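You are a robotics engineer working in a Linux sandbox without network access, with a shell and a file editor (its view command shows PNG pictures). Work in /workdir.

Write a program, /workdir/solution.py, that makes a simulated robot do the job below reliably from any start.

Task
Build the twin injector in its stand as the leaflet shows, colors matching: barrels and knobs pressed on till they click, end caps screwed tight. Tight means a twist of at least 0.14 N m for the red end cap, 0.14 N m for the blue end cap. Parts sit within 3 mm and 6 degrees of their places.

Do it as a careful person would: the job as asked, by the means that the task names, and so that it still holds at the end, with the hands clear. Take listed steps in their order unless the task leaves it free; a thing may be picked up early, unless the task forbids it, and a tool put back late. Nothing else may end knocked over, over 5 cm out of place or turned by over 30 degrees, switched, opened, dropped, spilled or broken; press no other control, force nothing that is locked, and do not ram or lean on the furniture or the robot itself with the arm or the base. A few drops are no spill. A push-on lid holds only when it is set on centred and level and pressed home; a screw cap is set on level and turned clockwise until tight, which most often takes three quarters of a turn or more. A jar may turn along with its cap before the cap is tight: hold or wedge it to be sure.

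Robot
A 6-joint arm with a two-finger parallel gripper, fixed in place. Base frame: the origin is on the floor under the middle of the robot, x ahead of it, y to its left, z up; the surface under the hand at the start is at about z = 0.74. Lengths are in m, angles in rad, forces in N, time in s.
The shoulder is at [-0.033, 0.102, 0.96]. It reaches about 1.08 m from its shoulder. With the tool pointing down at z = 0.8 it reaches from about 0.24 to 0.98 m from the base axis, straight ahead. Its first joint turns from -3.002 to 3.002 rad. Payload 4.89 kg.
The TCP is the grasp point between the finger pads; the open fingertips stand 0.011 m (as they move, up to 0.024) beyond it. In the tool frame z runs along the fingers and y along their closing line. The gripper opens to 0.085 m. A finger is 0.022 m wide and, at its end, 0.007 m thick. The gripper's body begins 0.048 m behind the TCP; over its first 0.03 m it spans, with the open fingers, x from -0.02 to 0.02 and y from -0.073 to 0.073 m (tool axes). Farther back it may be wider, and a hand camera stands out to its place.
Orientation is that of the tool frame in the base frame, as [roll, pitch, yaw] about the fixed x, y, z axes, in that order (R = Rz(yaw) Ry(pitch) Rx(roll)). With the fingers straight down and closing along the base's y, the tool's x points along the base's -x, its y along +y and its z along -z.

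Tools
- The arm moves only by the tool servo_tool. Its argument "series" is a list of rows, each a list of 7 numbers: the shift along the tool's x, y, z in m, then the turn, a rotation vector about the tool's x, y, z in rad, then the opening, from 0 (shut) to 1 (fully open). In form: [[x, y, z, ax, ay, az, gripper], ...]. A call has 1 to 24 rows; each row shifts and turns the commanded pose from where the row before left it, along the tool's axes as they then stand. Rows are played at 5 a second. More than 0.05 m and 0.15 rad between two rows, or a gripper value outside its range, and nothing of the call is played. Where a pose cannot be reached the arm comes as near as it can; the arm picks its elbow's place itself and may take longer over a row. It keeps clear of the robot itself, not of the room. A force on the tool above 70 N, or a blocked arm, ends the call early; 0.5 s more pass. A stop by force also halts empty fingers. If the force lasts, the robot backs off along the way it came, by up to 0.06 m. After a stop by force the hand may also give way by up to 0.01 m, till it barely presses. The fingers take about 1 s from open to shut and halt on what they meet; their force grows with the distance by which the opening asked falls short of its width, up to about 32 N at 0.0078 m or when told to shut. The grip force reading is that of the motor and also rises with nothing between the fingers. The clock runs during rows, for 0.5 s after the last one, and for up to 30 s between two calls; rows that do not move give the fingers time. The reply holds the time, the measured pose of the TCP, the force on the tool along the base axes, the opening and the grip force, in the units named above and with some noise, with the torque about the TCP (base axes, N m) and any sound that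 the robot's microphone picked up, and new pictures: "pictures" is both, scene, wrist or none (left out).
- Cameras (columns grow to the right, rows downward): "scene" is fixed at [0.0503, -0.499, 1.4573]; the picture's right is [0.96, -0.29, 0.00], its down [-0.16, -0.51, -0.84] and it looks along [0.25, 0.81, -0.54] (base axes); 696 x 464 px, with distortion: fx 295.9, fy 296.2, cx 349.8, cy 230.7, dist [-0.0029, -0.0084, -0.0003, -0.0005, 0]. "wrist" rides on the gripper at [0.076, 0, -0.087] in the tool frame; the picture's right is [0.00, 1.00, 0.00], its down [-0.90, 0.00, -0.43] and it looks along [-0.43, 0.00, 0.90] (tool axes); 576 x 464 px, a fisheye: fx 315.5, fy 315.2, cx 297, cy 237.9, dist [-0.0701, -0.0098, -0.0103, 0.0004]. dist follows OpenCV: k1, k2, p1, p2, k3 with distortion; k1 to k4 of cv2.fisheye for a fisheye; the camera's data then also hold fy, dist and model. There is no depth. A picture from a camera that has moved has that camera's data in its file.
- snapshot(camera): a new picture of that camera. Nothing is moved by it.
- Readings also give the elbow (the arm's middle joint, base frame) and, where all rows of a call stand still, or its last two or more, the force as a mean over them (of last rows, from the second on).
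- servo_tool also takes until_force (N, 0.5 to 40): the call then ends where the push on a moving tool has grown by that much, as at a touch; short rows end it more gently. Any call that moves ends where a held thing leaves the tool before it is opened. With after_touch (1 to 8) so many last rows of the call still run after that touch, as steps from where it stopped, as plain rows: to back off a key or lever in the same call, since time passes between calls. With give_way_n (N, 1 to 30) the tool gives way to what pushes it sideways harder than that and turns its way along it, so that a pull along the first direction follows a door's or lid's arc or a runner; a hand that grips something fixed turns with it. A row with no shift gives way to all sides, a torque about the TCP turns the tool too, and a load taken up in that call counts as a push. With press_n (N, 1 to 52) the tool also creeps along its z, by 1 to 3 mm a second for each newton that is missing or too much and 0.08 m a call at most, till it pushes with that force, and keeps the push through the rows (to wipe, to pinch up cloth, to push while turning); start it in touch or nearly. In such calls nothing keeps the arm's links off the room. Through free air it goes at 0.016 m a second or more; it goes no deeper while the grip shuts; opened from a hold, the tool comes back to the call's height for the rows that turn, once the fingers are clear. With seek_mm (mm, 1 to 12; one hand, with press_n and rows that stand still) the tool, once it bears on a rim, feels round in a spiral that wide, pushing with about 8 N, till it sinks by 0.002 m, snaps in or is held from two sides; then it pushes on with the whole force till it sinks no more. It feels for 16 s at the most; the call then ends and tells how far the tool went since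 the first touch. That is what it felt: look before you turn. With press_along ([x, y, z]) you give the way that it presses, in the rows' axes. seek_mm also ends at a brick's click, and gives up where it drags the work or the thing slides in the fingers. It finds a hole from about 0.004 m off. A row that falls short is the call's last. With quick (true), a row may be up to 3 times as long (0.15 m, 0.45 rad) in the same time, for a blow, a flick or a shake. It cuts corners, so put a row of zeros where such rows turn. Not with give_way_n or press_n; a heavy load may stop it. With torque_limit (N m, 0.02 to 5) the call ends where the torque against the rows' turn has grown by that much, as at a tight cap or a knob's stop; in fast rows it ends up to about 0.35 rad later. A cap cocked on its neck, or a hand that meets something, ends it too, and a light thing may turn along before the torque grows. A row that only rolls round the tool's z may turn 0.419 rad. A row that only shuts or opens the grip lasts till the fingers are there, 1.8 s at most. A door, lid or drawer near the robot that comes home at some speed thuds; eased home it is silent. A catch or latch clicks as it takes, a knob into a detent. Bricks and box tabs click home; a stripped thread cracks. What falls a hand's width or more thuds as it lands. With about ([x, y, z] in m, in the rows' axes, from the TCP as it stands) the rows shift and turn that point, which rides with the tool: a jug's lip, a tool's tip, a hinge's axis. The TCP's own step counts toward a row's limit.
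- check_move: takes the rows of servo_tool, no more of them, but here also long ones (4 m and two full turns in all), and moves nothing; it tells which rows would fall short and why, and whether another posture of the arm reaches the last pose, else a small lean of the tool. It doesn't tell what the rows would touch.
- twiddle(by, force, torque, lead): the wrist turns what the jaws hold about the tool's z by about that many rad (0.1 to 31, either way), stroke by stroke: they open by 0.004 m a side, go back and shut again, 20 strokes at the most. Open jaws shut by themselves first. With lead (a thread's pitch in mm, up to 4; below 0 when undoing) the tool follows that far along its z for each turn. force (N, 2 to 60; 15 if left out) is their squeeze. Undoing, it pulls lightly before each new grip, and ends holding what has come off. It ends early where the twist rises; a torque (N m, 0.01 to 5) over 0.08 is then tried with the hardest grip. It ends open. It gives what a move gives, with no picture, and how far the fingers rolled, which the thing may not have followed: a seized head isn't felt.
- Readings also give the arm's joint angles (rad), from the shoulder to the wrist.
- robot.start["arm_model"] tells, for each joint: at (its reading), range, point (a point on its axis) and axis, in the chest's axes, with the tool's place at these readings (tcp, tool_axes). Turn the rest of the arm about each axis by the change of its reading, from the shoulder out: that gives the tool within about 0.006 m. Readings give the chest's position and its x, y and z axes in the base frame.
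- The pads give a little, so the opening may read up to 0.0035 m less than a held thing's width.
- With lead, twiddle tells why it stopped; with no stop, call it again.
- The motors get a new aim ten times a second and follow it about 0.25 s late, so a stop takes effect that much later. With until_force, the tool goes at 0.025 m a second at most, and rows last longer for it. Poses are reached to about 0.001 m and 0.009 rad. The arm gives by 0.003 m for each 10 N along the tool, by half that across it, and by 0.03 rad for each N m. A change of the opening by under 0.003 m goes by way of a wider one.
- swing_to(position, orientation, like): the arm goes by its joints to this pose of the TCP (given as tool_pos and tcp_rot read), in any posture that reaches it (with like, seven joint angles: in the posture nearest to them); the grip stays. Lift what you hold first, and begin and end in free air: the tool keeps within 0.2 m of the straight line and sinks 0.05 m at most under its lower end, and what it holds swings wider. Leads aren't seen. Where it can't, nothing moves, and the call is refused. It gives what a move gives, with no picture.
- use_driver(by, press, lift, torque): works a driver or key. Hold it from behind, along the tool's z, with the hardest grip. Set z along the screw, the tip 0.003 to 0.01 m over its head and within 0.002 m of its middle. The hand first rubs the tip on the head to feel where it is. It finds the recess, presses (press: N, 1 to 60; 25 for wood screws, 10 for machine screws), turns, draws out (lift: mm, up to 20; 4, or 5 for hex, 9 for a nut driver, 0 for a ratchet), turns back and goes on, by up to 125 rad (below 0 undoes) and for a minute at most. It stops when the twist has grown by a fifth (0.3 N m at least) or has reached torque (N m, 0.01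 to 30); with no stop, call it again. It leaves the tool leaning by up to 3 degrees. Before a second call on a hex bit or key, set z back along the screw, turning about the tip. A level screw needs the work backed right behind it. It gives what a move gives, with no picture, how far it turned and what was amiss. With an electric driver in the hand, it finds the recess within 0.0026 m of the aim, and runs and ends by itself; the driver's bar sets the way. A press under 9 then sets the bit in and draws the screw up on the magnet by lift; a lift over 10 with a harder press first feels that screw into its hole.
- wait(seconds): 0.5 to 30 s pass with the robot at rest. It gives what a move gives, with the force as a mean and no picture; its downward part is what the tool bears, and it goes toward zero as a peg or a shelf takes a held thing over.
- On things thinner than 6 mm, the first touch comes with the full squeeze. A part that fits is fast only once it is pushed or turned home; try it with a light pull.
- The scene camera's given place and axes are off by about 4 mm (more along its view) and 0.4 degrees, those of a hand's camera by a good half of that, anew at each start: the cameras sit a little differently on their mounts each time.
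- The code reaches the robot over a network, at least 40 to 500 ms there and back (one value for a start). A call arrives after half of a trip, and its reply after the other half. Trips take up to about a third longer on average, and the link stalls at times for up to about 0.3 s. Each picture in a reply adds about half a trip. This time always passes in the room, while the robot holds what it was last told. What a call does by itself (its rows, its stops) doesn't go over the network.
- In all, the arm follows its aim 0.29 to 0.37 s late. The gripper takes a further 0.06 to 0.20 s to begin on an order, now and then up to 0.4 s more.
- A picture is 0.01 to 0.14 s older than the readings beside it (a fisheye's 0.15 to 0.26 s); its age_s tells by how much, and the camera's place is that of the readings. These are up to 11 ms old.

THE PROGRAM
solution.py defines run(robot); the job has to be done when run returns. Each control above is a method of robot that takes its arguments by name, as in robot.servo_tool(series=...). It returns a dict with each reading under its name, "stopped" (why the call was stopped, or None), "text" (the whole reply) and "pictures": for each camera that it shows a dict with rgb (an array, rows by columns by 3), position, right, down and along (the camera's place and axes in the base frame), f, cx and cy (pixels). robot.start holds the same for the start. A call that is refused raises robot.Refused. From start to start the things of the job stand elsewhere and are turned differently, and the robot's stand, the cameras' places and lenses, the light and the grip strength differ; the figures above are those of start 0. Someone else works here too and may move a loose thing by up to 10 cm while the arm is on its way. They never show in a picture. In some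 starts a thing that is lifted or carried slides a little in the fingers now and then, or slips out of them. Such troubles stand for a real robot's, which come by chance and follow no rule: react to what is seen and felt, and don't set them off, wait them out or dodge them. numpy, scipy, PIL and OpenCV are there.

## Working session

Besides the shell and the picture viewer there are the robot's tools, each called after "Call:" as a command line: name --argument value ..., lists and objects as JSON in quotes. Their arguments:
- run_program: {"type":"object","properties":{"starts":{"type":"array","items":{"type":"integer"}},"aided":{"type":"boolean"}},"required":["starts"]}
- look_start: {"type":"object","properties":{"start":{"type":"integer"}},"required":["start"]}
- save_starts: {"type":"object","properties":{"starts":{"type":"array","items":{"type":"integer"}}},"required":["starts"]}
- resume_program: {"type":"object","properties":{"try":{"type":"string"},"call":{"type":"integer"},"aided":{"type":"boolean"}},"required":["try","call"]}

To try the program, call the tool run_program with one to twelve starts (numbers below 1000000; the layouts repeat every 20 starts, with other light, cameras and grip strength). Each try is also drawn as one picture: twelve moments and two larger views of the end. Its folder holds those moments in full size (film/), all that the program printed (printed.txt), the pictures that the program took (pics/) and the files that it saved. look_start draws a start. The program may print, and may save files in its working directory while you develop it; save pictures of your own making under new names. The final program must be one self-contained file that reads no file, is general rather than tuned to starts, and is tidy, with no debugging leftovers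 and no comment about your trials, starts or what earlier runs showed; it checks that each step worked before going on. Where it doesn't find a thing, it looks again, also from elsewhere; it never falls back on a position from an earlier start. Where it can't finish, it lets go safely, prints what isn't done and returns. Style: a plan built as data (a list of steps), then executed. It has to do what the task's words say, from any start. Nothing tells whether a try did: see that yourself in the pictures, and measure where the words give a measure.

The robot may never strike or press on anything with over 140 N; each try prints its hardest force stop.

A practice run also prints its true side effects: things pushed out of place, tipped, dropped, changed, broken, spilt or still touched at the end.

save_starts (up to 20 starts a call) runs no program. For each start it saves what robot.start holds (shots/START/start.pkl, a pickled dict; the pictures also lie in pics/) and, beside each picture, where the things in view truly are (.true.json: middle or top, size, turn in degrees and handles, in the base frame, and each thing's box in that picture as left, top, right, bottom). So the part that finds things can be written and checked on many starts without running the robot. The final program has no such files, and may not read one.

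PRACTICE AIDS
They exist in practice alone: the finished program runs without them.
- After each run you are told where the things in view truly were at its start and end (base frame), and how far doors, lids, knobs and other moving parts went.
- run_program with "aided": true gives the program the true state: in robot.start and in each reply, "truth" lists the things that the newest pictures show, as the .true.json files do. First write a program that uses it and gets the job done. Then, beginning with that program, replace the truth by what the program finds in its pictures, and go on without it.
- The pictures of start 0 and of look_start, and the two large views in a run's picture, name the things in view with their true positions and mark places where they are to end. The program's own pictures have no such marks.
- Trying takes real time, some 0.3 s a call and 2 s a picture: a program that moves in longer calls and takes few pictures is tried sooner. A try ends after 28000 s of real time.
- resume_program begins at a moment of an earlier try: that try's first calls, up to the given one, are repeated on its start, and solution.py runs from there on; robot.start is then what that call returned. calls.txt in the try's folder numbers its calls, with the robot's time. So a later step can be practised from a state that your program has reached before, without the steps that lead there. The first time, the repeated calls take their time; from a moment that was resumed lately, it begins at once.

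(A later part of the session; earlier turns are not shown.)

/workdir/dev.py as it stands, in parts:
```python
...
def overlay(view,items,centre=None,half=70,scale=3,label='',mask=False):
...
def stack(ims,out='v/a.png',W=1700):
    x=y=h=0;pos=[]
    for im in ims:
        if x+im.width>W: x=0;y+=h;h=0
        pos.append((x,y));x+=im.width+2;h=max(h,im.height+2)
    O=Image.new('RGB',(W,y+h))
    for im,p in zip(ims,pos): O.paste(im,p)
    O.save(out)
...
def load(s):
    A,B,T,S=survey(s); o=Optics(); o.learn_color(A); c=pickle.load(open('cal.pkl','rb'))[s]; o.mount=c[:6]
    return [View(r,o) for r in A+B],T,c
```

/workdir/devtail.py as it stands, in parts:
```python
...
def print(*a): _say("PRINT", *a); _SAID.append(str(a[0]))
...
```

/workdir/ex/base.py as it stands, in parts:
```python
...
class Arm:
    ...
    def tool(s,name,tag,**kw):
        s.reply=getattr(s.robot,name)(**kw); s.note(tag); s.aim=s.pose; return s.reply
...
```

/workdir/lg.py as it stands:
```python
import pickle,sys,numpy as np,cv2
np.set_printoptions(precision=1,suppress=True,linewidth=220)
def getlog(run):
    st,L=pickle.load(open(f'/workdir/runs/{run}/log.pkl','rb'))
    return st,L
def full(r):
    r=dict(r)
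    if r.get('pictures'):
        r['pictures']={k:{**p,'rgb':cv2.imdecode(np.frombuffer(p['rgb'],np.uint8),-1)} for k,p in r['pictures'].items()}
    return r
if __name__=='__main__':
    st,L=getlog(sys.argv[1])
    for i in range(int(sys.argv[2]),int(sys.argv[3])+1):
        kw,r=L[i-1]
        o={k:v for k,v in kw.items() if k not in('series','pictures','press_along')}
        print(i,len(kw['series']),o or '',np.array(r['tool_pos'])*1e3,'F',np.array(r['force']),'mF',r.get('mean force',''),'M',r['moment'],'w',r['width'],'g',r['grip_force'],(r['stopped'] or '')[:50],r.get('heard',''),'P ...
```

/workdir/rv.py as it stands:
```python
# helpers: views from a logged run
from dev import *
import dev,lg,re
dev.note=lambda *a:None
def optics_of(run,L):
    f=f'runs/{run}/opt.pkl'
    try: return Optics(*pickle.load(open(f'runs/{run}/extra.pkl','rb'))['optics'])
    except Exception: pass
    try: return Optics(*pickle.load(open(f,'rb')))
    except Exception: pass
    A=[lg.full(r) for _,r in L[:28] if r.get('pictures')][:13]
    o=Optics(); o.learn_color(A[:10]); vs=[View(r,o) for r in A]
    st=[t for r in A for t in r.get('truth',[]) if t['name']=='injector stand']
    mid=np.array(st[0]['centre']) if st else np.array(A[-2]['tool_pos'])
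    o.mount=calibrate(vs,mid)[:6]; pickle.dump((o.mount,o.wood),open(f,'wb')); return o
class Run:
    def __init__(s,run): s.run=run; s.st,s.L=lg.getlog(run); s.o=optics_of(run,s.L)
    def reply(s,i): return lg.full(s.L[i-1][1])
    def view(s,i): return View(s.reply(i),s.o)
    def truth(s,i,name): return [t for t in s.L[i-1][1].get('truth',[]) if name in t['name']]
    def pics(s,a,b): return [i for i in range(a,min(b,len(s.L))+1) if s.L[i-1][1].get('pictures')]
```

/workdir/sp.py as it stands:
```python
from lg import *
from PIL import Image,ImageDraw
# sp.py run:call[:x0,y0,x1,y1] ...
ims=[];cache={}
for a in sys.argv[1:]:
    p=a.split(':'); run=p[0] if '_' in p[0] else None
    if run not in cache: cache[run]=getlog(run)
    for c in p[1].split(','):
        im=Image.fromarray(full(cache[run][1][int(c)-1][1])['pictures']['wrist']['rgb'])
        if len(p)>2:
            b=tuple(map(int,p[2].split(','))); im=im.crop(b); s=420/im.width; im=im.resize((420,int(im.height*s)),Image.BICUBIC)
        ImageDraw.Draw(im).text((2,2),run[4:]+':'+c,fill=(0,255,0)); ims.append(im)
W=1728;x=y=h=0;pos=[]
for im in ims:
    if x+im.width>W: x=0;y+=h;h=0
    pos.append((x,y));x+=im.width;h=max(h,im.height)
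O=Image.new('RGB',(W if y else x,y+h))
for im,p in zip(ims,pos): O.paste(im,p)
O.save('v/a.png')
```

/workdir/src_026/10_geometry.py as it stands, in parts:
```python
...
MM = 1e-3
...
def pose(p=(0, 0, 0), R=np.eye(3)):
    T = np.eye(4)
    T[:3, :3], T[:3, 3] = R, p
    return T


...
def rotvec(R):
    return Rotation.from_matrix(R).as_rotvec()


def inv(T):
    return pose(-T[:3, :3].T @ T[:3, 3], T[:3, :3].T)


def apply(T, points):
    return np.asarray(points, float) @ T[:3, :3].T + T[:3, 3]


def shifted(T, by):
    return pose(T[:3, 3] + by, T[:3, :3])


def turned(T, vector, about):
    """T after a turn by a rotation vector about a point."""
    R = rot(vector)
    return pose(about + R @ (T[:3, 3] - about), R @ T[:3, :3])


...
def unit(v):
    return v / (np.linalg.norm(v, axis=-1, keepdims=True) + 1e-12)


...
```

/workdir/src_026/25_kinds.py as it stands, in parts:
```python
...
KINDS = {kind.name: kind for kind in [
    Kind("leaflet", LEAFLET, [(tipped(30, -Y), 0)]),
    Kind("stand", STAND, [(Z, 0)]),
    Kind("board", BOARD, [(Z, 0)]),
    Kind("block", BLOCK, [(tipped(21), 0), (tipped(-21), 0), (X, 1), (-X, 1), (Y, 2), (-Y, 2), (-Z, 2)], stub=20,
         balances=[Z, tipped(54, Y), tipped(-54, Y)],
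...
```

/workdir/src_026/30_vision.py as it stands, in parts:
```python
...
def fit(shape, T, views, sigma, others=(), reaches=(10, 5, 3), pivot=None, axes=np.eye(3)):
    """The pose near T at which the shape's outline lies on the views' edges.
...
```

```bash
cd /workdir && rm -f v/*.png; python3 lg.py 026_start47 86 120; python3 sp.py 026_start47:88,90,118
```

```text
86 1  [269.7 413.  839.4] F [-0.1  0.6 -0.5] mF  M [-0.04, 0.03, 0.02] w 0.054 g 0.1    t287.7
87 1  [270.4 412.  839.3] F [0.1 0.2 0.3] mF  M [-0.02, 0.06, 0.01] w 0.054 g 0.0    t288.7
88 2  [270.4 412.  839.4] F [-0.3 -0.5  0.4] mF [0.16, -0.13, 0.32] M [-0.01, -0.02, -0.03] w 0.0379 g 29.7   PIC t290.4
89 5  [270.2 410.9 909.4] F [-0.6 -0.9 -1. ] mF  M [-0.02, 0.03, 0.0] w 0.0375 g 30.3    t292.6
90 18  [647.3 299.3 930.3] F [-0.4  0.6 -2.4] mF [0.25, -0.19, -1.32] M [0.07, -0.03, -0.01] w 0.0372 g 30.0   PIC t297.4
91 3  [576.5 368.8 933. ] F [ 0.   0.3 -2. ] mF  M [-0.01, -0.02, 0.0] w 0.0372 g 29.7    t301.3
92 3  [579.2 370.2 921.5] F [ 3.9  3.7 15.2] mF [3.88, 3.09, 16.67] M [0.27, 0.04, -0.07] w 0.0372 g 30.1    t302.8
93 1  [576.7 368.5 920.2] F [ 3.2  3.1 16.1] mF  M [0.38, 0.0, -0.1] w 0.0372 g 30.4    t303.8
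94 1  [576.4 368.2 920. ] F [ 3.2  3.4 16.7] mF  M [0.33, 0.07, -0.08] w 0.0377 g 29.7    t304.8
95 1  [575.3 368.  919.7] F [ 3.2  3.6 15.9] mF  M [0.37, 0.03, -0.06] w 0.0377 g 29.6    t305.9
96 1  [575.8 368.2 919.4] F [ 2.9  2.9 17. ] mF  M [0.3, 0.08, -0.09] w 0.0373 g 29.8    t306.9
97 5 {'until_force': 4} [575.9 367.3 915.3] F [ 0.2  0.3 -1.1] mF  M [0.04, -0.03, -0.03] w 0.0373 g 29.7 stopped in row 3: the force on the tool changed by   t308.2
98 8 {'press_n': 5.0} [576.2 367.9 913.7] F [-0.1  0.4  4.1] mF [-0.29, -0.17, 3.28] M [-0.06, 0.14, 0.02] w 0.0373 g 30.1    t310.7
99 1  [576.1 367.9 913.8] F [ 1.  -0.1  0. ] mF  M [0.01, 0.04, -0.02] w 0.0373 g 29.2    t311.7
100 4 {'until_force': 4} [576.2 367.8 913.3] F [-0.7 -0.7  0.2] mF  M [-0.02, 0.05, 0.01] w 0.0373 g 29.8 stopped in row 2: the force on the tool changed by   t312.9
101 8 {'press_n': 5.0} [575.8 368.1 913. ] F [-0.7 -1.1  5. ] mF [-0.02, -0.82, 3.33] M [-0.08, 0.14, 0.01] w 0.0373 g 29.8    t315.4
102 1  [575.9 368.1 913. ] F [ 0.4 -0.6  2.4] mF  M [-0.02, 0.06, 0.01] w 0.0373 g 30.1    t316.4
103 1  [575.8 368.  913. ] F [-0.4 -0.1  0. ] mF  M [0.01, 0.04, 0.0] w 0.0373 g 30.2    t317.4
104 4 {'until_force': 4} [575.8 367.9 912.8] F [-0.6  0.1 -0.2] mF  M [-0.05, 0.03, 0.0] w 0.0373 g 29.6 stopped in row 3: the force on the tool changed by   t318.6
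105 8 {'press_n': 5.0} [575.2 367.3 907.7] F [-0.4 -0.7  0.7] mF [-0.99, -0.89, 0.51] M [-0.07, 0.13, 0.05] w 0.0373 g 29.7    t321.1
106 2 {'until_force': 4} [575.4 367.5 900.6] F [-1.5 -0.9  1.8] mF  M [-0.09, 0.16, 0.03] w 0.0373 g 29.3    t322.3
107 8 {'press_n': 5.0} [574.8 368.1 896.4] F [-1.8 -2.   0.9] mF [-1.59, -1.44, 1.24] M [-0.2, 0.18, 0.07] w 0.0373 g 29.4    t324.7
108 8 {'press_n': 9.0} [575.2 368.4 887.8] F [-1.8 -2.2  2.3] mF [-1.61, -1.6, 2.01] M [-0.12, 0.14, 0.05] w 0.0373 g 29.8    t327.1
109 8 {'press_n': 13.4} [575.8 368.4 874. ] F [-0.6 -1.3  4.1] mF [-1.64, -1.75, 3.33] M [-0.14, 0.18, 0.04] w 0.0373 g 29.7    t329.6
110 8 {'press_n': 17.8} [576.7 368.8 858.8] F [ 0.4 -0.8  7. ] mF [-0.96, -1.81, 6.7] M [-0.12, 0.17, 0.01] w 0.0369 g 29.8    t332.0
111 8 {'press_n': 22.200000000000003} [578.  369.8 843.9] F [ 3.5  0.6 11.9] mF [2.02, -0.44, 10.24] M [-0.03, 0.1, 0.02] w 0.0369 g 30.3    t334.5
112 8 {'press_n': 26.6} [578.1 369.9 841.4] F [ 0.8 -1.1 24.6] mF [-0.15, -0.84, 22.7] M [0.0, 0.05, 0.0] w 0.0369 g 29.7    t336.9
113 8 {'press_n': 31.0} [578.1 370.2 831.1] F [ 0.1 -1.9 24.6] mF [-0.71, -1.51, 23.67] M [-0.06, -0.08, -0.01] w 0.0369 g 29.6    t339.3
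114 1  [578.  370.2 831.2] F [1.9 0.3 6.6] mF  M [0.05, -0.13, 0.01] w 0.0369 g 29.7    t340.4
115 1  [577.2 369.9 831.3] F [1.4 0.3 3.9] mF  M [0.06, -0.16, 0.02] w 0.0369 g 29.6    t341.4
116 1  [576.6 370.2 831.4] F [ 1.3 -0.5  2.9] mF  M [0.01, -0.15, -0.04] w 0.0369 g 29.6    t342.4
117 2  [576.6 370.2 831.4] F [ 0.1  0.1 -0.3] mF [0.1, -0.27, 0.19] M [0.01, 0.0, 0.01] w 0.0542 g 0.3    t344.9
118 7  [575.1 368.7 900. ] F [ 0.1  0.3 -0.3] mF [-0.29, -0.07, 0.0] M [-0.01, 0.03, 0.0] w 0.0542 g 0.1   PIC t347.2
119 3  [575.1 368.7 899.9] F [-0.7 -0.3  0.3] mF [0.07, 0.02, -0.04] M [0.0, 0.01, -0.02] w 0.0542 g 0.1  thud, thud  t349.4
120 2  [575.1 368.7 899.9] F [0.  0.6 0.1] mF [-0.16, 0.01, -0.11] M [0.0, 0.01, -0.01] w 0.0542 g 0.0    t350.6
```

View /workdir/v/a.png

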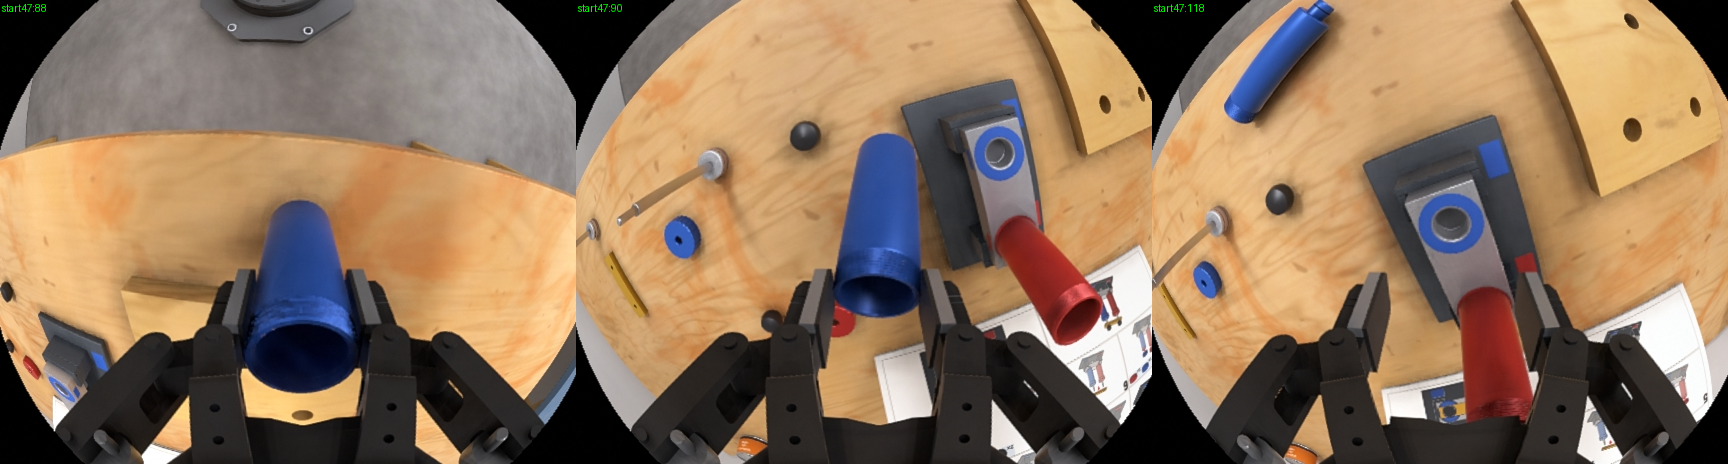

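```bash
cd /workdir && cat slips.py; cat t_slide.py; grep -H " slid " runs/0{19,2}*/notes.txt | cut -c6-150 | head -70; cat ex/drop.py
```

```text
import glob,sys,lg,numpy as np,re
for d in sorted(sum([glob.glob(f'runs/{p}_start*') for p in sys.argv[1:]],[])):
    run=d[5:]
    try: st,L=lg.getlog(run)
    except Exception: continue
    notes=open(d+'/notes.txt').read(); drops=[int(m)+1 for m in re.findall(r'\[(\d+)\] DROP',notes)]
    w=None;out=[];n=0
    for i,(kw,r) in enumerate(L,1):
        g=kw['series'][-1][6]
        if g>0: w=None; continue
        if w is None: w=r['width']; t0=r['time_s']; z0=r['tool_pos'][2]; n+= z0<0.88; continue
        if w>0.004 and r['width']<w-0.004:
            if i not in drops: out.append(f"lift{n} w{w*1e3:.0f} t{L[i-2][1]['time_s']-t0:.0f}-{r['time_s']-t0:.0f} dz{(r['tool_pos'][2]-z0)*1e3:.0f}")
            w=0
    sl=len(re.findall(r'slid',notes))
    if out: print(run,'lifts',n,'grip',max(r['grip_force'] for _,r in L),out,'slid',sl)
from lg import *
import glob,re,os
from scipy.spatial.transform import Rotation as R
for d in sorted(glob.glob('runs/%s_*'%sys.argv[1])):
    run=os.path.basename(d); st,L=getlog(run)
    prev=None; out=[]
    for i,(kw,r) in enumerate(L,1):
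        held=r['grip_force']>8 and r['width']>0.004
        if not held: prev=None; continue
        if not r.get('truth') or (not r.get('pictures')): continue
        Rm=R.from_euler('xyz',r['tcp_rot']).as_matrix(); p=np.array(r['tool_pos'])
        c=[(np.linalg.norm((np.array(t['centre'])-p)*[1,1,.4]),t) for t in r['truth'] if 'centre' in t]
        if not c: continue
        dist,t=min(c,key=lambda x:x[0])
        if dist>0.05: continue
        loc=(np.array(t['centre'])-p)@Rm*1e3
        if prev is None: out.append(f"\n  {i} {t['name'][:8]} {loc} t{t.get('tilt')}"); prev=loc
        elif np.linalg.norm(loc-prev)>2.2: out.append(f" ->{i} {loc-prev} t{t.get('tilt')}"); prev=loc
    print(run,''.join(out))
020_start0/notes.txt:[41] slid block s0.84 n477 d[ 2.3 -1.6 -1. ] r[-52.1 -65.3  -0.2]
020_start1/notes.txt:[345] slid blue cap s0.65 n155 d[-0.9  0.2 -2.1] r[-0.3 93.2  0. ]
020_start10/notes.txt:[61] slid red barrel s0.68 n195 d[ 5.2  1.2 -6.6] r[  8.9 -57.4  -0.1]
020_start10/notes.txt:[68] slid red barrel s0.85 n168 d[ 6.   0.9 -0.2] r[  8.6 -64.9   0.1]
020_start10/notes.txt:[151] slid red barrel s0.73 n202 d[ 1.4  0.6 -4.1] r[  2.9 -15.9  -0. ]
020_start10/notes.txt:[158] slid red barrel s0.83 n220 d[-0.2 -0.4 -8.7] r[-6.1  2.8 -0. ]
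020_start10/notes.txt:[252] slid red barrel s0.81 n197 d[ 1.7  0.6 -5.1] r[  3.4 -19.8   0. ]
020_start10/notes.txt:[272] slid red barrel s0.82 n215 d[-0.7 -0.5 -3. ] r[-2.1  8.  -0. ]
020_start10/notes.txt:[351] slid red barrel s0.75 n189 d[ 4.3  1.2 -4.6] r[  7.5 -48.5   0.2]
020_start10/notes.txt:[359] slid red barrel s0.79 n204 d[-0.1 -0.1 -2.9] r[-0.5  1.4 -0. ]
020_start10/notes.txt:[366] slid red barrel s0.85 n211 d[-0.8 -2.6 -4.5] r[-27.4  14.4  -0.1]
020_start12/notes.txt:[89] slid blue barrel s0.36 n124 d[22.5  4.1 -9. ] r[  47.3 -250.4    0.4]
020_start12/notes.txt:[97] slid blue barrel s0.57 n103 d[8.2 1.8 1.1] r[ 17.5 -90.9  -0.1]
020_start12/notes.txt:[101] slid blue barrel s0.69 n109 d[-3.3  1.7 -3.3] r[20.3 36.5 -0.1]
020_start12/notes.txt:[105] slid blue barrel s0.53 n108 d[-0.3 -0.2 -0.2] r[-3.8  2.  -0. ]
020_start17/notes.txt:[284] slid yoke s0.90 n256 d[0.3 0.4 0.5] r[17.1 16.7 -1.8]
020_start7/notes.txt:[61] slid red barrel s0.80 n305 d[-0.4  0.4 -3. ] r[ 3.2 -1.6 -0. ]
020_start7/notes.txt:[215] slid blue barrel s0.75 n184 d[-4.1 -1.7 -1. ] r[-22.5  41.9  -0.1]
022_start12/notes.txt:[164] slid red cap s0.69 m0.40 n163 d[-1.1  0.2 -6.4] r[-18.   94.1  -0.4]
022_start16/notes.txt:[52] slid red barrel s0.84 m0.40 n231 d[ 1.4  1.5 -4.2] r[  4.7 -17.4   0.1]
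022_start16/notes.txt:[149] slid red cap s0.69 m0.41 n147 d[-1.1  0.6  0.4] r[-16.6  89.1  -0.2]
022_start16/notes.txt:[221] slid blue cap s0.55 m0.14 n147 d[-1.2  0.   1.8] r[-34.4  92.5   0. ]
022_start3/notes.txt:[299] slid yoke s0.79 m0.86 n225 d[-0.5  0.3  1.1] r[-12.4  10.3   0.6]
023_start22/notes.txt:[275] slid blue cap s0.78 m0.78 n155 d[-0.7 -0.4  0.5] r[-48.6  27.8   0.1]
023_start25/notes.txt:[26] slid block s0.78 m0.71 n458 d[ 0.6  0.7 -3.6] r[ 3.8  6.2 -1.1]
023_start26/notes.txt:[63] slid block s0.75 m0.81 n627 d[ -1.1   0.2 -18.7] r[ 1.1 -1.3 -1.6]
023_start26/notes.txt:[466] slid knob s0.37 m0.37 n175 d[0.3 1.1 1.3] r[ 82.5 -58.4   0.2]
023_start26/notes.txt:[481] slid knob s0.34 m0.34 n175 d[0.1 1.3 1.6] r[ 82.8 -58.6   0.2]
023_start26/notes.txt:[499] slid knob s0.33 m0.33 n162 d[-1.4 -0.2  0.1] r[-83.7  59.2  -0.2]
023_start29/notes.txt:[131] slid blue barrel s0.71 m0.37 n109 d[0.6 2.1 0. ] r[ 20.2 -12.4  -0. ]
023_start34/notes.txt:[43] slid block s0.59 m0.76 n109 d[-0.8  0.4 -1.2] r[-1.5  0.8 -0.9]
023_start37/notes.txt:[144] slid blue barrel s0.46 m0.46 n118 d[-1.1 -1.6 14.3] r[ 187.4 -108.9    0.7]
023_start37/notes.txt:[269] slid plunger s0.55 m0.55 n268 d[-2.7 -3.8 -1.7] r[-80.   46.4   0.1]
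025_start40/notes.txt:[340] slid blue cap s0.92 m0.92 n112 d[ 0.2  0.4 -6.1] r[-0.5 -1.5 -0.2]
025_start40/notes.txt:[370] slid blue cap s0.37 m0.37 n120 d[-0.2 -0.1 -0.8] r[ -85.  -233.4    0.8]
025_start40/notes.txt:[399] slid blue cap s0.91 m0.91 n115 d[ 0.2  0.2 -3.9] r[-22.1 -60.8  -0.3]
025_start40/notes.txt:[785] slid plunger s0.89 m0.89 n181 d[-0.3  0.8 -4.2] r[12.4 -7.2 -0. ]
025_start40/notes.txt:[822] slid plunger s0.77 m0.77 n265 d[-0.9 -4.1 -1.4] r[-82.5  14.6  -0.1]
025_start41/notes.txt:[58] slid red cap s0.73 m0.73 n116 d[-0.3  0.2 -8. ] r[-1.4  1.  -0. ]
025_start41/notes.txt:[73] slid red cap s0.91 m0.91 n47 d[-0.1 -0.  -6.6] r[-245.5  141.4    0.5]
025_start41/notes.txt:[115] slid red cap s0.96 m0.96 n113 d[-0.1  0.3 -3.1] r[102.8 -58.8  -0.1]
025_start41/notes.txt:[147] slid red cap s0.95 m0.95 n109 d[-0.1  0.2 -1.8] r[ 251.7 -146.4    0.2]
025_start41/notes.txt:[163] slid red cap s0.44 m0.39 n129 d[-1.6 -2.2 -3.3] r[-216.6  125.3    0.6]
025_start41/notes.txt:[199] slid red cap s0.65 m0.40 n152 d[-1.   0.4  0.1] r[ -0.8 101.8   0.1]
025_start41/notes.txt:[254] slid red cap s0.57 m0.00 n134 d[0.1 0.3 3.7] r[-6.3  3.7 -0.3]
025_start41/notes.txt:[270] slid red cap s0.80 m0.37 n128 d[-1.6 -2.1 -1.2] r[-219.5  126.4    0.1]
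025_start41/notes.txt:[425] slid block s0.93 m0.93 n55 d[-1.3  0.1 -1.9] r[-7.7 40.8 -0. ]
025_start41/notes.txt:[723] slid red barrel s0.49 m0.38 n109 d[ 8.3 -2.6 -2.1] r[-32.8 -90.2   0. ]
025_start41/notes.txt:[831] slid red barrel s0.77 m0.77 n98 d[ 0.4  1.  -4.7] r[3.1 8.5 0.5]
025_start41/notes.txt:[845] slid red barrel s0.66 m0.33 n126 d[ 5.5 -1.1 -0.8] r[-26.8 -68.1  -0.1]
025_start41/notes.txt:[909] slid blue cap s0.82 m0.82 n118 d[ 0.2  0.5 -3.6] r[-20.4 -56.4   0.2]
025_start41/notes.txt:[927] slid blue cap s0.76 m0.50 n143 d[ 0.6  1.2 -1.7] r[ 68.8 -82.2   0.3]
025_start41/notes.txt:[999] slid blue cap s0.48 m0.48 n112 d[-0.2  0.1 -3.8] r[ 12.6 -15.2   0. ]
025_start41/notes.txt:[1030] slid blue cap s0.86 m0.86 n120 d[ 0.4  0.4 -3.8] r[ -5.4 -15.    0.3]
025_start41/notes.txt:[1046] slid blue cap s0.70 m0.38 n130 d[-0.4  0.5 -3.6] r[-1.7  1.9 -0. ]
025_start43/notes.txt:[179] slid knob s0.34 m0.26 n196 d[  0.2   0.  -18.7] r[-2.2  1.3 -0. ]
025_start43/notes.txt:[192] slid knob s0.04 m0.12 n143 d[-2.6 -0.4  1.6] r[-44.2 249.3  -1.4]
025_start43/notes.txt:[406] slid block s0.92 m0.92 n148 d[-0.5  0.3 -0.9] r[-5.5  3.7 -0.2]
025_start43/notes.txt:[496] slid blue cap s0.58 m0.21 n146 d[-0.7 -0.8  1.4] r[-81.7  47.7  -0.2]
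025_start45/notes.txt:[108] slid block s0.69 m0.69 n151 d[-0.5  0.3 -1.6] r[ 1.3  0.8 -0.3]
025_start45/notes.txt:[503] slid plunger s0.91 m0.91 n392 d[ 1.5  4.3 -0.7] r[ 30.9 -17.9  -0.1]
026_start46/notes.txt:[277] slid yoke s0.75 m0.86 n245 d[-1.   0.6 -0.3] r[-7.4  4.9 -3.3]
026_start47/notes.txt:[90] slid blue barrel s0.31 m0.31 n241 d[ -6.9  -1.8 -31.6] r[-25.   74.1   0.2]
_MOST = 1100
_ST = {"due": None, "now": 0.0, "w": 0.085, "count": {}, "rng": None}
_ODDS = {"block": 0.4, "barrel": 0.3, "plunger": 0.35, "cap": 0.35, "yoke": 0.4, "knob": 0.5}
_take = Handler.take
def _take2(self, transfer):
    _ST["due"] = None
    if _ST["rng"] is None: _ST["rng"] = np.random.default_rng(int(self.arm.robot.start["pictures"]["wrist"]["rgb"].sum()) + _SEED)
    ok = _take(self, transfer)
    n = _ST["count"][self.step] = _ST["count"].get(self.step, 0) + ok
    if ok and n == 1 and _ST["rng"].random() < _ODDS[self.step.part.split()[-1]]:
        _ST["due"] = _ST["now"] + _ST["rng"].uniform(1.5, 8)
    return ok
Handler.take = _take2
def _inject(robot, kw):
    rows = kw["series"]
    plain = not any(k in kw for k in ("until_force", "press_n")) and rows[0][6] == 0
    if not plain: _ST["due"] = None
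    if _ST["due"] is not None and _ST["now"] + 0.2 * len(rows) + 0.5 > _ST["due"]:
        k = int(np.clip((_ST["due"] - _ST["now"]) / 0.2, 0, len(rows)))
        _ST["due"] = None
        if k: robot.servo_tool(series=rows[:k])
        robot.servo_tool(series=[[0] * 6 + [min(1.0, (_ST["w"] + 0.006) / 0.085)]] * 4)
        r = robot.servo_tool(series=[[0] * 7] * 2)
        _say("DROP at", np.array(r["tool_pos"]) * 1e3)
    else:
        r = robot.servo_tool(**kw)
    _ST["now"], _ST["w"] = r["time_s"], r["width"]
    return r
_SEED = 2
```

```bash
cd /workdir && cat t_inhand.py | head -50; cat dev.py | head -60; cat ed.py; cat dcrop.py
```

```text
from rv import *
import glob
TN={'blending block':'block','red barrel':'red barrel','blue barrel':'blue barrel','red end cap':'red cap','blue end cap':'blue cap','gold yoke':'yoke','plunger':'plunger','push-on knob':'knob'}
def cases(run):
    R=Run(run); out=[]
    calls=[int(m.group(1)) for m in re.finditer(r'\[(\d+)\] load ',open(f'runs/{run}/notes.txt').read())]
    for i in calls:
        r=R.L[i-1][1]; p=np.array(r['tool_pos'])
        c=[(np.linalg.norm((np.array(t['centre'])-p)*[1,1,.4]),t) for t in r['truth'] if t['name'] in TN]
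        d,t=min(c,key=lambda x:x[0])
        if d>0.05 or t['tilt']>0: continue
        k=KINDS[TN[t['name']]]
        T=pose([*t['centre'][:2],np.mean(t['foot_top_z'])-k.shape.middle[2]],rot(np.radians(t['yaw'])*Z))
        out.append((run,i,k.name,T,R.reply(i),R.o))
    return out
if __name__=='__main__':
    C=[c for s in (1,2,3,5,6,12,15,17) for c in cases(f'019_start{s}')]
    C=[c for n in TN.values() for c in [c for c in C if c[2]==n][::1 if n=='knob' else 2][:24]]
    pickle.dump([(a,b,c,d,e,(o.mount,o.wood)) for a,b,c,d,e,o in C],open('inhand.pkl','wb')); print(len(C))
import glob,pickle,numpy as np,time,sys
from PIL import Image,ImageDraw
from data import survey
np.set_printoptions(precision=2,suppress=True,linewidth=200)
for _f in sorted(glob.glob('/workdir/src/[0-9]*.py')): exec(compile(open(_f).read(),_f,'exec'),globals())
def overlay(view,items,centre=None,half=70,scale=3,label='',mask=False):
    if centre is None: centre=view.project(apply(items[0][1],items[0][0].middle))
    x0,y0=int(centre[0]-half),int(centre[1]-half)
    rgb=view.rgb.copy()
    if mask: rgb[(view.clear-cv2.erode(view.clear,np.ones((3,3),np.uint8)))>0]=(0,255,255)
    im=Image.fromarray(rgb).crop((x0,y0,x0+2*half,y0+2*half)).resize((int(2*half*scale),)*2,Image.BICUBIC);d=ImageDraw.Draw(im)
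    for sh,T in items:
        t=Trace(sh,T,view,2,())
        for k,u in enumerate(t.uv):
            ok=(t.merit[k]*(np.abs(t.exact[k])<1)).max()>0.15
            x,y=(u[0]-x0+.5)*scale-.5,(u[1]-y0+.5)*scale-.5
            d.rectangle([x-.5,y-.5,x+.5,y+.5],fill=(0,255,0) if ok else (255,0,255))
    d.text((2,2),label,fill=(255,255,255))
    return im
def stack(ims,out='v/a.png',W=1700):
    x=y=h=0;pos=[]
    for im in ims:
        if x+im.width>W: x=0;y+=h;h=0
        pos.append((x,y));x+=im.width+2;h=max(h,im.height+2)
    O=Image.new('RGB',(W,y+h))
    for im,p in zip(ims,pos): O.paste(im,p)
    O.save(out)
NAMES={'injector stand':STAND,'blending block':BLOCK,'plunger':PLUNGER,'gold yoke':YOKE,'red barrel':BARRELS['red'],'blue barrel':BARRELS['blue'],'red end cap':CAPS['red'],'blue end cap':CAPS['blue'],'push-on knob':KNOB}
def tpose(x):
    return pose([x['centre'][0],x['centre'][1],x['foot_top_z'][0]],rot(np.radians(x['yaw'])*Z))
def load(s):
    A,B,T,S=survey(s); o=Optics(); o.learn_color(A); c=pickle.load(open('cal.pkl','rb'))[s]; o.mount=c[:6]
    return [View(r,o) for r in A+B],T,c
def sub(f,a,b,n=1):
    s=open(f).read(); assert s.count(a)==n,(f,a,s.count(a))
    open(f,'w').write(s.replace(a,b))
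G,SH,K,V,S,A,P,C,J=['src/'+n+'.py' for n in '10_geometry 20_shapes 25_kinds 30_vision 40_search 50_arm 60_plan 70_scene 80_job'.split()]
# dcrop.py RUN:call:name:mm ... crops of the last three views of a search, with what it found
from disc import *
ims=[]
for a in sys.argv[1:]:
    run,c,name,mm=a.split(':'); r=Run(run); d=[d for d in events(run) if d['call']==int(c)][0]; t=truths(r,d,name)[0]; p=np.array(t['centre'])
    vs=sorted([(i,r.view(i)) for i in d['calls']],key=lambda v:np.linalg.norm(v[1].project(p)-[297,200]))[:3]
    for i,v in vs:
        dist=np.linalg.norm(p-v.eye); half=int(float(mm)*1e-3/dist*315); v.rgb=(255*(v.rgb/255.*1.2).clip(0,1)**0.8).astype(np.uint8)
        ims.append(overlay(v,[(KINDS[name].shape,P) for n,P in d['found'] if n==name],v.project(p),half,139/half,f"{run[-2:]}:{i} t{t['tilt']} d{dist*100:.0f}"))
stack(ims)
```

```bash
cd /workdir && cat rv.py; cat > t_h1.py <<'E'
from rv import *
run,c=sys.argv[1],int(sys.argv[2])
R=Run(run); ex=pickle.load(open(f'runs/{run}/extra.pkl','rb'))
call,name,P,pt,sup=[l for l in ex['loads'] if l[0]==c][0]
view=R.view(c); shape=KINDS[name].shape; pinch=np.array(pt)*MM
held=view.tool@P; across=view.tool[:3,1]; level=unit(np.cross(across,Z)); axes=np.stack([level,across,np.cross(level,across)],1)
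res=[]; t=time.time()
for drop in range(0,46,5):
  for pitch in np.arange(-0.8,0.81,0.1):
    T=shifted(held,-drop*MM*Z); T=turned(T,pitch*across,apply(held,pinch))
    f=fit(shape,T,[view],np.array([2*MM,.3*MM,2.5*MM,.002,.05,.002]),reaches=(10,5,3),pivot=pinch,axes=axes)
    res.append((f.support,drop,pitch,f))
print(time.time()-t)
res.sort(key=lambda r:-r[0])
for s,d,p,f in res[:12]:
    D=inv(view.tool)@f.pose
    print(round(s,2),d,round(p,1),f.count,'pitch',rotvec(f.pose[:3,:3]@held[:3,:3].T)@across,'tcp in part',inv(D)[:3,3]*1e3,'was',inv(P)[:3,3]*1e3)
stack([overlay(view,[(shape,res[0][3].pose)],half=130,scale=3)])
E
export OMP_NUM_THREADS=1 OPENBLAS_NUM_THREADS=1; python3 t_h1.py 026_start47 90
```

```text
# helpers: views from a logged run
from dev import *
import dev,lg,re
dev.note=lambda *a:None
def optics_of(run,L):
    f=f'runs/{run}/opt.pkl'
    try: return Optics(*pickle.load(open(f'runs/{run}/extra.pkl','rb'))['optics'])
    except Exception: pass
    try: return Optics(*pickle.load(open(f,'rb')))
    except Exception: pass
    A=[lg.full(r) for _,r in L[:28] if r.get('pictures')][:13]
    o=Optics(); o.learn_color(A[:10]); vs=[View(r,o) for r in A]
    st=[t for r in A for t in r.get('truth',[]) if t['name']=='injector stand']
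    mid=np.array(st[0]['centre']) if st else np.array(A[-2]['tool_pos'])
    o.mount=calibrate(vs,mid)[:6]; pickle.dump((o.mount,o.wood),open(f,'wb')); return o
class Run:
    def __init__(s,run): s.run=run; s.st,s.L=lg.getlog(run); s.o=optics_of(run,s.L)
    def reply(s,i): return lg.full(s.L[i-1][1])
    def view(s,i): return View(s.reply(i),s.o)
    def truth(s,i,name): return [t for t in s.L[i-1][1].get('truth',[]) if name in t['name']]
    def pics(s,a,b): return [i for i in range(a,min(b,len(s.L))+1) if s.L[i-1][1].get('pictures')]
9.37637186050415
0.38 40 0.2 250 pitch 0.07954738359057327 tcp in part [ -1.1  -0.8 142.2] was [ 0.1  0.  99.4]
0.37 45 0.2 230 pitch 0.042023500119443606 tcp in part [  2.2  -1.1 140.6] was [ 0.1  0.  99.4]
0.37 0 0.8 184 pitch 0.7503920602776956 tcp in part [-9.1  0.2 95.3] was [ 0.1  0.  99.4]
0.37 35 0.1 241 pitch 0.05543024240975106 tcp in part [ -0.2  -0.8 142. ] was [ 0.1  0.  99.4]
0.36 40 -0.1 222 pitch 0.021459469031758667 tcp in part [ -1.6  -0.1 145.1] was [ 0.1  0.  99.4]
0.36 40 0.1 227 pitch 0.020289831071867753 tcp in part [  2.7  -0.9 140.8] was [ 0.1  0.  99.4]
0.35 45 0.1 228 pitch 0.015777857964355647 tcp in part [  1.9  -0.7 141.9] was [ 0.1  0.  99.4]
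0.32 35 -0.1 230 pitch 0.033901924518315495 tcp in part [ -4.    0.2 133.6] was [ 0.1  0.  99.4]
0.32 35 -0.0 240 pitch 0.0554531140846888 tcp in part [ -4.2   0.  133.8] was [ 0.1  0.  99.4]
0.32 30 0.2 246 pitch 0.07507393295747891 tcp in part [ -1.8  -0.6 130.7] was [ 0.1  0.  99.4]
0.31 0 0.7 183 pitch 0.709866459469395 tcp in part [-7.3  0.1 96.4] was [ 0.1  0.  99.4]
0.31 40 -0.0 220 pitch -0.0099493762656586 tcp in part [  2.3  -0.4 142.6] was [ 0.1  0.  99.4]
```

View /workdir/v/a.png

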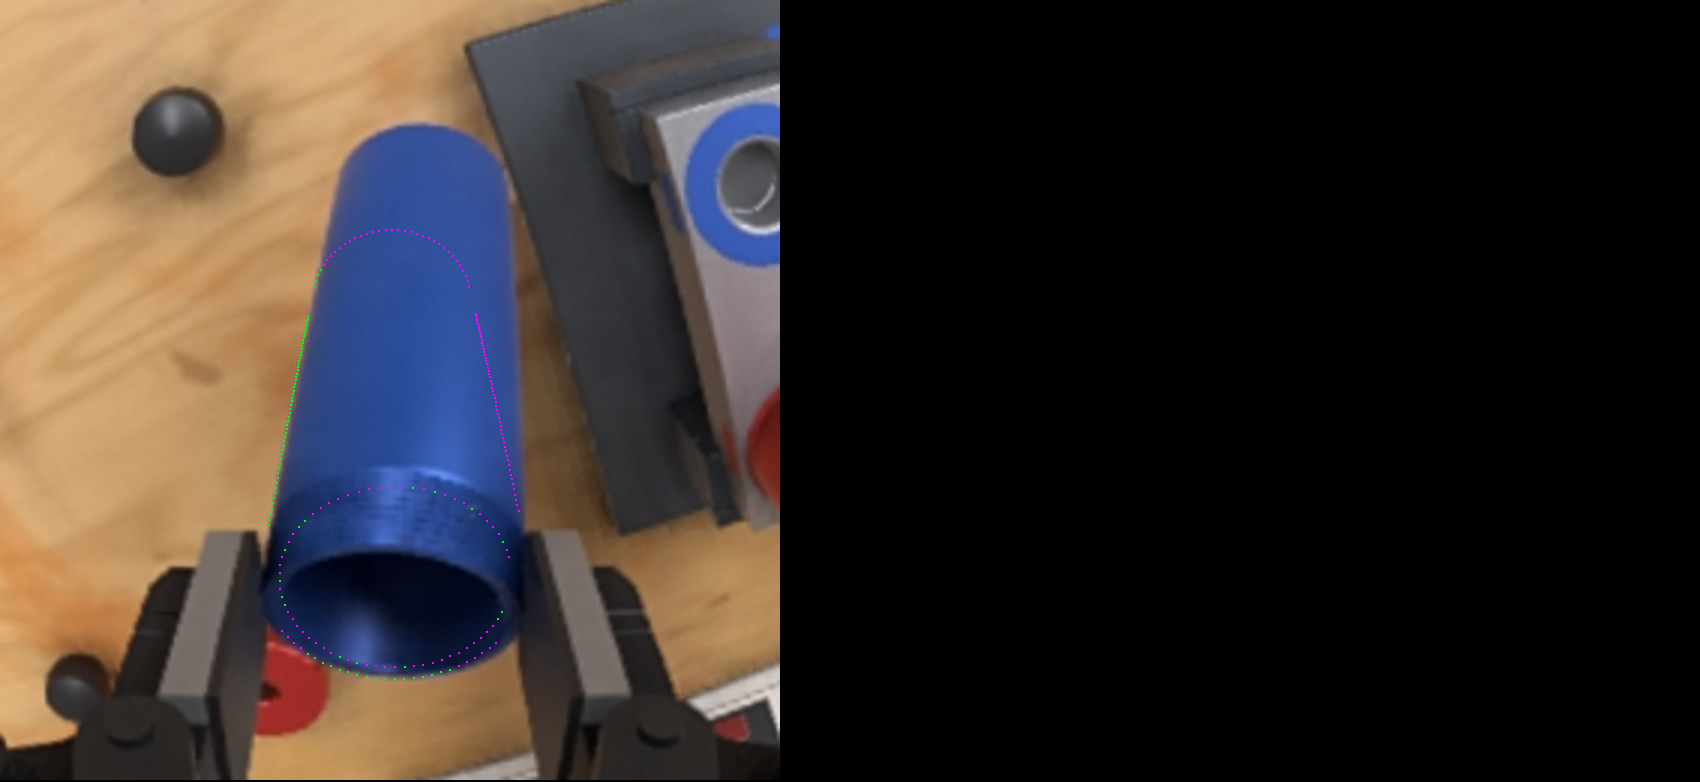

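```bash
cd /workdir && cat > t_h1.py <<'E'
from rv import *
run,c=sys.argv[1],int(sys.argv[2])
R=Run(run); ex=pickle.load(open(f'runs/{run}/extra.pkl','rb'))
call,name,P,pt,sup=[l for l in ex['loads'] if l[0]==c][0]
view=R.view(c); shape=KINDS[name].shape; pinch=np.array(pt)*MM
held=view.tool@P; across=view.tool[:3,1]; level=unit(np.cross(across,Z)); axes=np.stack([level,across,np.cross(level,across)],1)
res=[]; t=time.time()
for drop in range(0,46,9):
  for pitch in np.arange(-0.8,0.81,0.2):
    T=shifted(held,-drop*MM*Z); T=turned(T,pitch*across,apply(held,pinch))
    f=fit(shape,T,[view],np.array([3*MM,.5*MM,4*MM,.04,.08,.04]),reaches=(20,10,5,3),pivot=pinch+drop*MM*Z,axes=axes)
    res.append((f.support,drop,pitch,f))
print(time.time()-t)
res.sort(key=lambda r:-r[0])
for s,d,p,f in res[:12]:
    D=inv(view.tool)@f.pose
    print(round(s,2),d,round(p,1),f.count,'pitch',rotvec(f.pose[:3,:3]@held[:3,:3].T)@axes,'tcp in part',inv(D)[:3,3]*1e3,'was',inv(P)[:3,3]*1e3)
stack([overlay(view,[(shape,res[0][3].pose)],half=130,scale=3)],W=790)
E
export OMP_NUM_THREADS=1 OPENBLAS_NUM_THREADS=1; python3 t_h1.py 026_start47 90
```

```text
4.054436206817627
0.85 36 -0.0 270 pitch [ 0.1  0.4 -0. ] tcp in part [-10.7   1.  136.7] was [ 0.1  0.  99.4]
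0.85 27 0.4 269 pitch [ 0.1  0.4 -0. ] tcp in part [-10.8   1.1 136.7] was [ 0.1  0.  99.4]
0.85 27 0.6 269 pitch [ 0.1  0.4 -0. ] tcp in part [-10.8   1.2 136.7] was [ 0.1  0.  99.4]
0.84 9 0.4 270 pitch [ 0.1  0.4 -0. ] tcp in part [-10.7   1.2 136.7] was [ 0.1  0.  99.4]
0.84 36 0.2 270 pitch [ 0.1  0.4 -0. ] tcp in part [-10.8   1.  136.7] was [ 0.1  0.  99.4]
0.84 27 0.2 269 pitch [ 0.1  0.4 -0. ] tcp in part [-10.8   1.1 136.7] was [ 0.1  0.  99.4]
0.84 45 0.2 271 pitch [ 0.1  0.4 -0. ] tcp in part [-10.8   0.9 136.8] was [ 0.1  0.  99.4]
0.84 36 0.6 271 pitch [ 0.1  0.4 -0. ] tcp in part [-10.9   1.1 136.8] was [ 0.1  0.  99.4]
0.84 36 -0.2 269 pitch [ 0.1  0.4 -0. ] tcp in part [-10.7   0.7 136.7] was [ 0.1  0.  99.4]
0.84 36 0.4 270 pitch [ 0.1  0.4 -0. ] tcp in part [-10.8   1.  136.7] was [ 0.1  0.  99.4]
0.84 36 0.8 270 pitch [ 0.1  0.4 -0. ] tcp in part [-10.9   1.1 136.8] was [ 0.1  0.  99.4]
0.68 45 -0.0 268 pitch [ 0.1  0.4 -0. ] tcp in part [ -8.1   0.7 136.6] was [ 0.1  0.  99.4]
```

View /workdir/v/a.png

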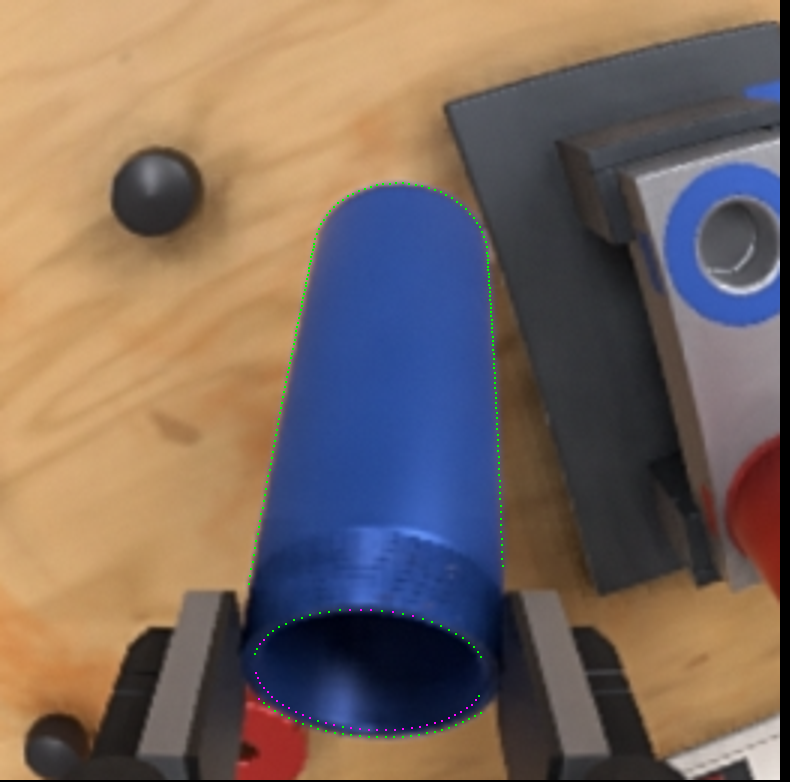

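```bash
cd /workdir && cat > t_h2.py <<'E'
import glob,re,numpy as np,collections
D=collections.defaultdict(list)
for f in sorted(glob.glob('runs/02[2-6]*/notes.txt')):
    if '024' in f: continue
    for m in re.finditer(r'\[(\d+)\] load (.*) s([\d.]+)/([\d.]+) n(\d+)',open(f).read()):
        D[m.group(2).split()[-1]].append((float(m.group(3))/max(float(m.group(4)),.01),float(m.group(3)),float(m.group(4)),f[5:-10]+':'+m.group(1)))
for k,v in D.items():
    a=np.array([x[:3] for x in v]); print(k,len(v),'ratio pct',np.percentile(a[:,0],[1,5,20,50]).round(2),'supp',np.percentile(a[:,1],[1,5,20,50]).round(2),'orig',np.percentile(a[:,2],[1,5,20,50]).round(2))
    print('   ',[f"{x[3]} {x[1]}/{x[2]}" for x in sorted(v) if '025' not in x[3]][:8])
E
python3 t_h2.py
```

```text
block 50 ratio pct [0.26 0.45 0.96 1.05] supp [0.17 0.38 0.66 0.78] orig [0.49 0.55 0.62 0.72]
    ['023_start26:63 0.13/0.75', '023_start25:26 0.35/0.76', '023_start34:43 0.42/0.77', '023_start37:24 0.67/0.8', '026_start48:24 0.64/0.69', '026_start54:44 0.84/0.9', '026_start49:26 0.73/0.76', '022_start2:28 0.76/0.79']
barrel 85 ratio pct [0.38 0.6  0.96 1.06] supp [0.27 0.34 0.65 0.78] orig [0.42 0.47 0.6  0.71]
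    ['026_start47:90 0.26/0.64', '022_start16:52 0.44/0.74', '023_start37:144 0.28/0.45', '023_start29:131 0.57/0.73', '022_start19:80 0.58/0.72', '023_start23:84 0.6/0.73', '022_start15:69 0.56/0.63', '023_start22:87 0.67/0.73']
plunger 72 ratio pct [0.66 0.81 0.94 0.99] supp [0.44 0.72 0.82 0.87] orig [0.59 0.76 0.84 0.88]
    ['023_start37:269 0.37/0.53', '026_start49:93 0.78/0.95', '023_start31:114 0.8/0.93', '022_start15:123 0.78/0.9', '026_start51:103 0.79/0.89', '023_start25:142 0.83/0.91', '022_start16:126 0.75/0.82', '022_start11:98 0.79/0.86']
cap 103 ratio pct [0.07 0.2  0.79 0.97] supp [0.05 0.11 0.46 0.56] orig [0.39 0.45 0.51 0.59]
    ['022_start12:164 0.09/0.46', '023_start22:275 0.5/0.72', '022_start16:149 0.43/0.59', '022_start16:221 0.4/0.51', '022_start2:208 0.62/0.77', '022_start3:161 0.62/0.76', '022_start10:193 0.5/0.6', '022_start3:172 0.64/0.76']
yoke 35 ratio pct [0.72 0.81 0.87 0.97] supp [0.66 0.71 0.81 0.87] orig [0.81 0.82 0.84 0.93]
    ['026_start46:277 0.65/0.96', '022_start3:299 0.73/0.92', '023_start25:320 0.68/0.83', '023_start31:306 0.81/0.98', '022_start10:257 0.85/0.99', '026_start49:289 0.85/0.98', '023_start22:359 0.81/0.93', '022_start6:290 0.75/0.86']
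knob 120 ratio pct [0.51 0.83 1.13 1.26] supp [0.1  0.25 0.52 0.66] orig [0.3  0.3  0.42 0.48]
    ['023_start26:481 0.2/0.3', '023_start26:466 0.23/0.3', '023_start26:499 0.23/0.3', '023_start26:435 0.25/0.3', '023_start26:450 0.25/0.3', '023_start26:518 0.25/0.3', '026_start54:342 0.37/0.43', '022_start6:331 0.72/0.74']
```

```bash
cd /workdir && cat > t_h3.py <<'E'
import glob,lg,numpy as np,collections,pickle
W=collections.defaultdict(list); rows=[]
for d in sorted(glob.glob('runs/02[236]_start*')):
    run=d[5:]; st,L=lg.getlog(run); ex=pickle.load(open(d+'/extra.pkl','rb'))
    for c,name,*_ in ex['loads']:
        r=L[c-1][1]
        if 'mean force' in r: W[name.split()[-1]].append(r['mean force'][2])
    out=[]
    for i,(kw,r) in enumerate(L):
        if 'snap' in str(r.get('heard')) or 'pop' in str(r.get('heard')):
            out.append(f"{'B' if r['width']>0.033 else 'K'}{kw.get('press_n',0):.0f}{'' if r['heard']=='snap' else '('+r['heard']+')'}/{(L[i-1][1]['tool_pos'][2]-r['tool_pos'][2])*1e3:.0f}")
    print(run,max(r['grip_force'] for _,r in L),*out)
for k,v in W.items(): print(k,np.percentile(v,[10,50,90]).round(2))
E
python3 t_h3.py
```

```text
022_start10 27.8 B18/4 B22/12 K5/1 K5/1
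022_start11 42.4 B18/4 B18/4 K5/1 K0/11
022_start12 34.6 B18/5 B18/4 K0/10 K0/10
022_start15 22.5 B22/12 B18/7 K0/11 K5/1
022_start16 37.6 B18/3 B18/4 K0/11 K0/10
022_start18 44.6 B18/4 B18/4 K0/11 K0/11
022_start19 37.4 B18/4 B18/4 K5/2 K0/10
022_start2 42.4 B18/4 B18/4 K0/10 K5/1
022_start3 35.5 B18/4 B18/4 K0/12 K0/10
022_start4 24.4 B18/7 B18/9 K5/1 K0/11
022_start6 28.6 B18/5 B18/4 K5/1 K0/10
022_start7 36.7 B18/4 B18/4 K0/12 K5/1
023_start20 43.6 B18/4 B18/4 K5/1 K5/1
023_start21 44.5 B18/4 B18/4 K5/1 K5/1
023_start22 24.7 B22/13 B18/4 K5/1
023_start23 36.3 B18/5 B18/5 K5/1 K0/11
023_start25 32.6 B18/4 B18/4 K5/1 K0/3
023_start26 30.6 B18/6 B18/4 K5/1
023_start28 39.6 B18/4 B18/4 K5/1
023_start29 39.5 B18/4 B18/4 K0/1 K5/1
023_start31 33.3 B18/5 B18/5 K0/12 K0/11
023_start33 22.7
023_start34 39.9
023_start37 21.5 B22/12 B18/6
026_start46 36.4 B18/4 B18/4 K5/1 K5/1
026_start47 30.6 B18/5
026_start48 35.6 B18/4 B18/5 K5/1 K0/12
026_start49 27.5 B18/4 B18/4 K0/12 K0/11
026_start50 26.3 B18/4 B18/4 K0/10 K5/1
026_start51 20.5 B22/7 B22/5 K5/1 K5/1
026_start52 40.4 B18/5 B18/4 K5/1 K5/1
026_start53 26.7 B18/5 B18/4 K5/1 K5/1
026_start54 20.9 B22/8 B22/7 K5/4
026_start55 35.4 B18/4 B18/4 K5/1 K0/9
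block [-4.1 -3.7 -3.4]
barrel [-1.5 -1.2 -1. ]
plunger [-1.  -0.8 -0.6]
cap [-0.5 -0.3 -0.1]
yoke [-0.9 -0.7 -0.5]
knob [-0.3 -0.   0.1]
```

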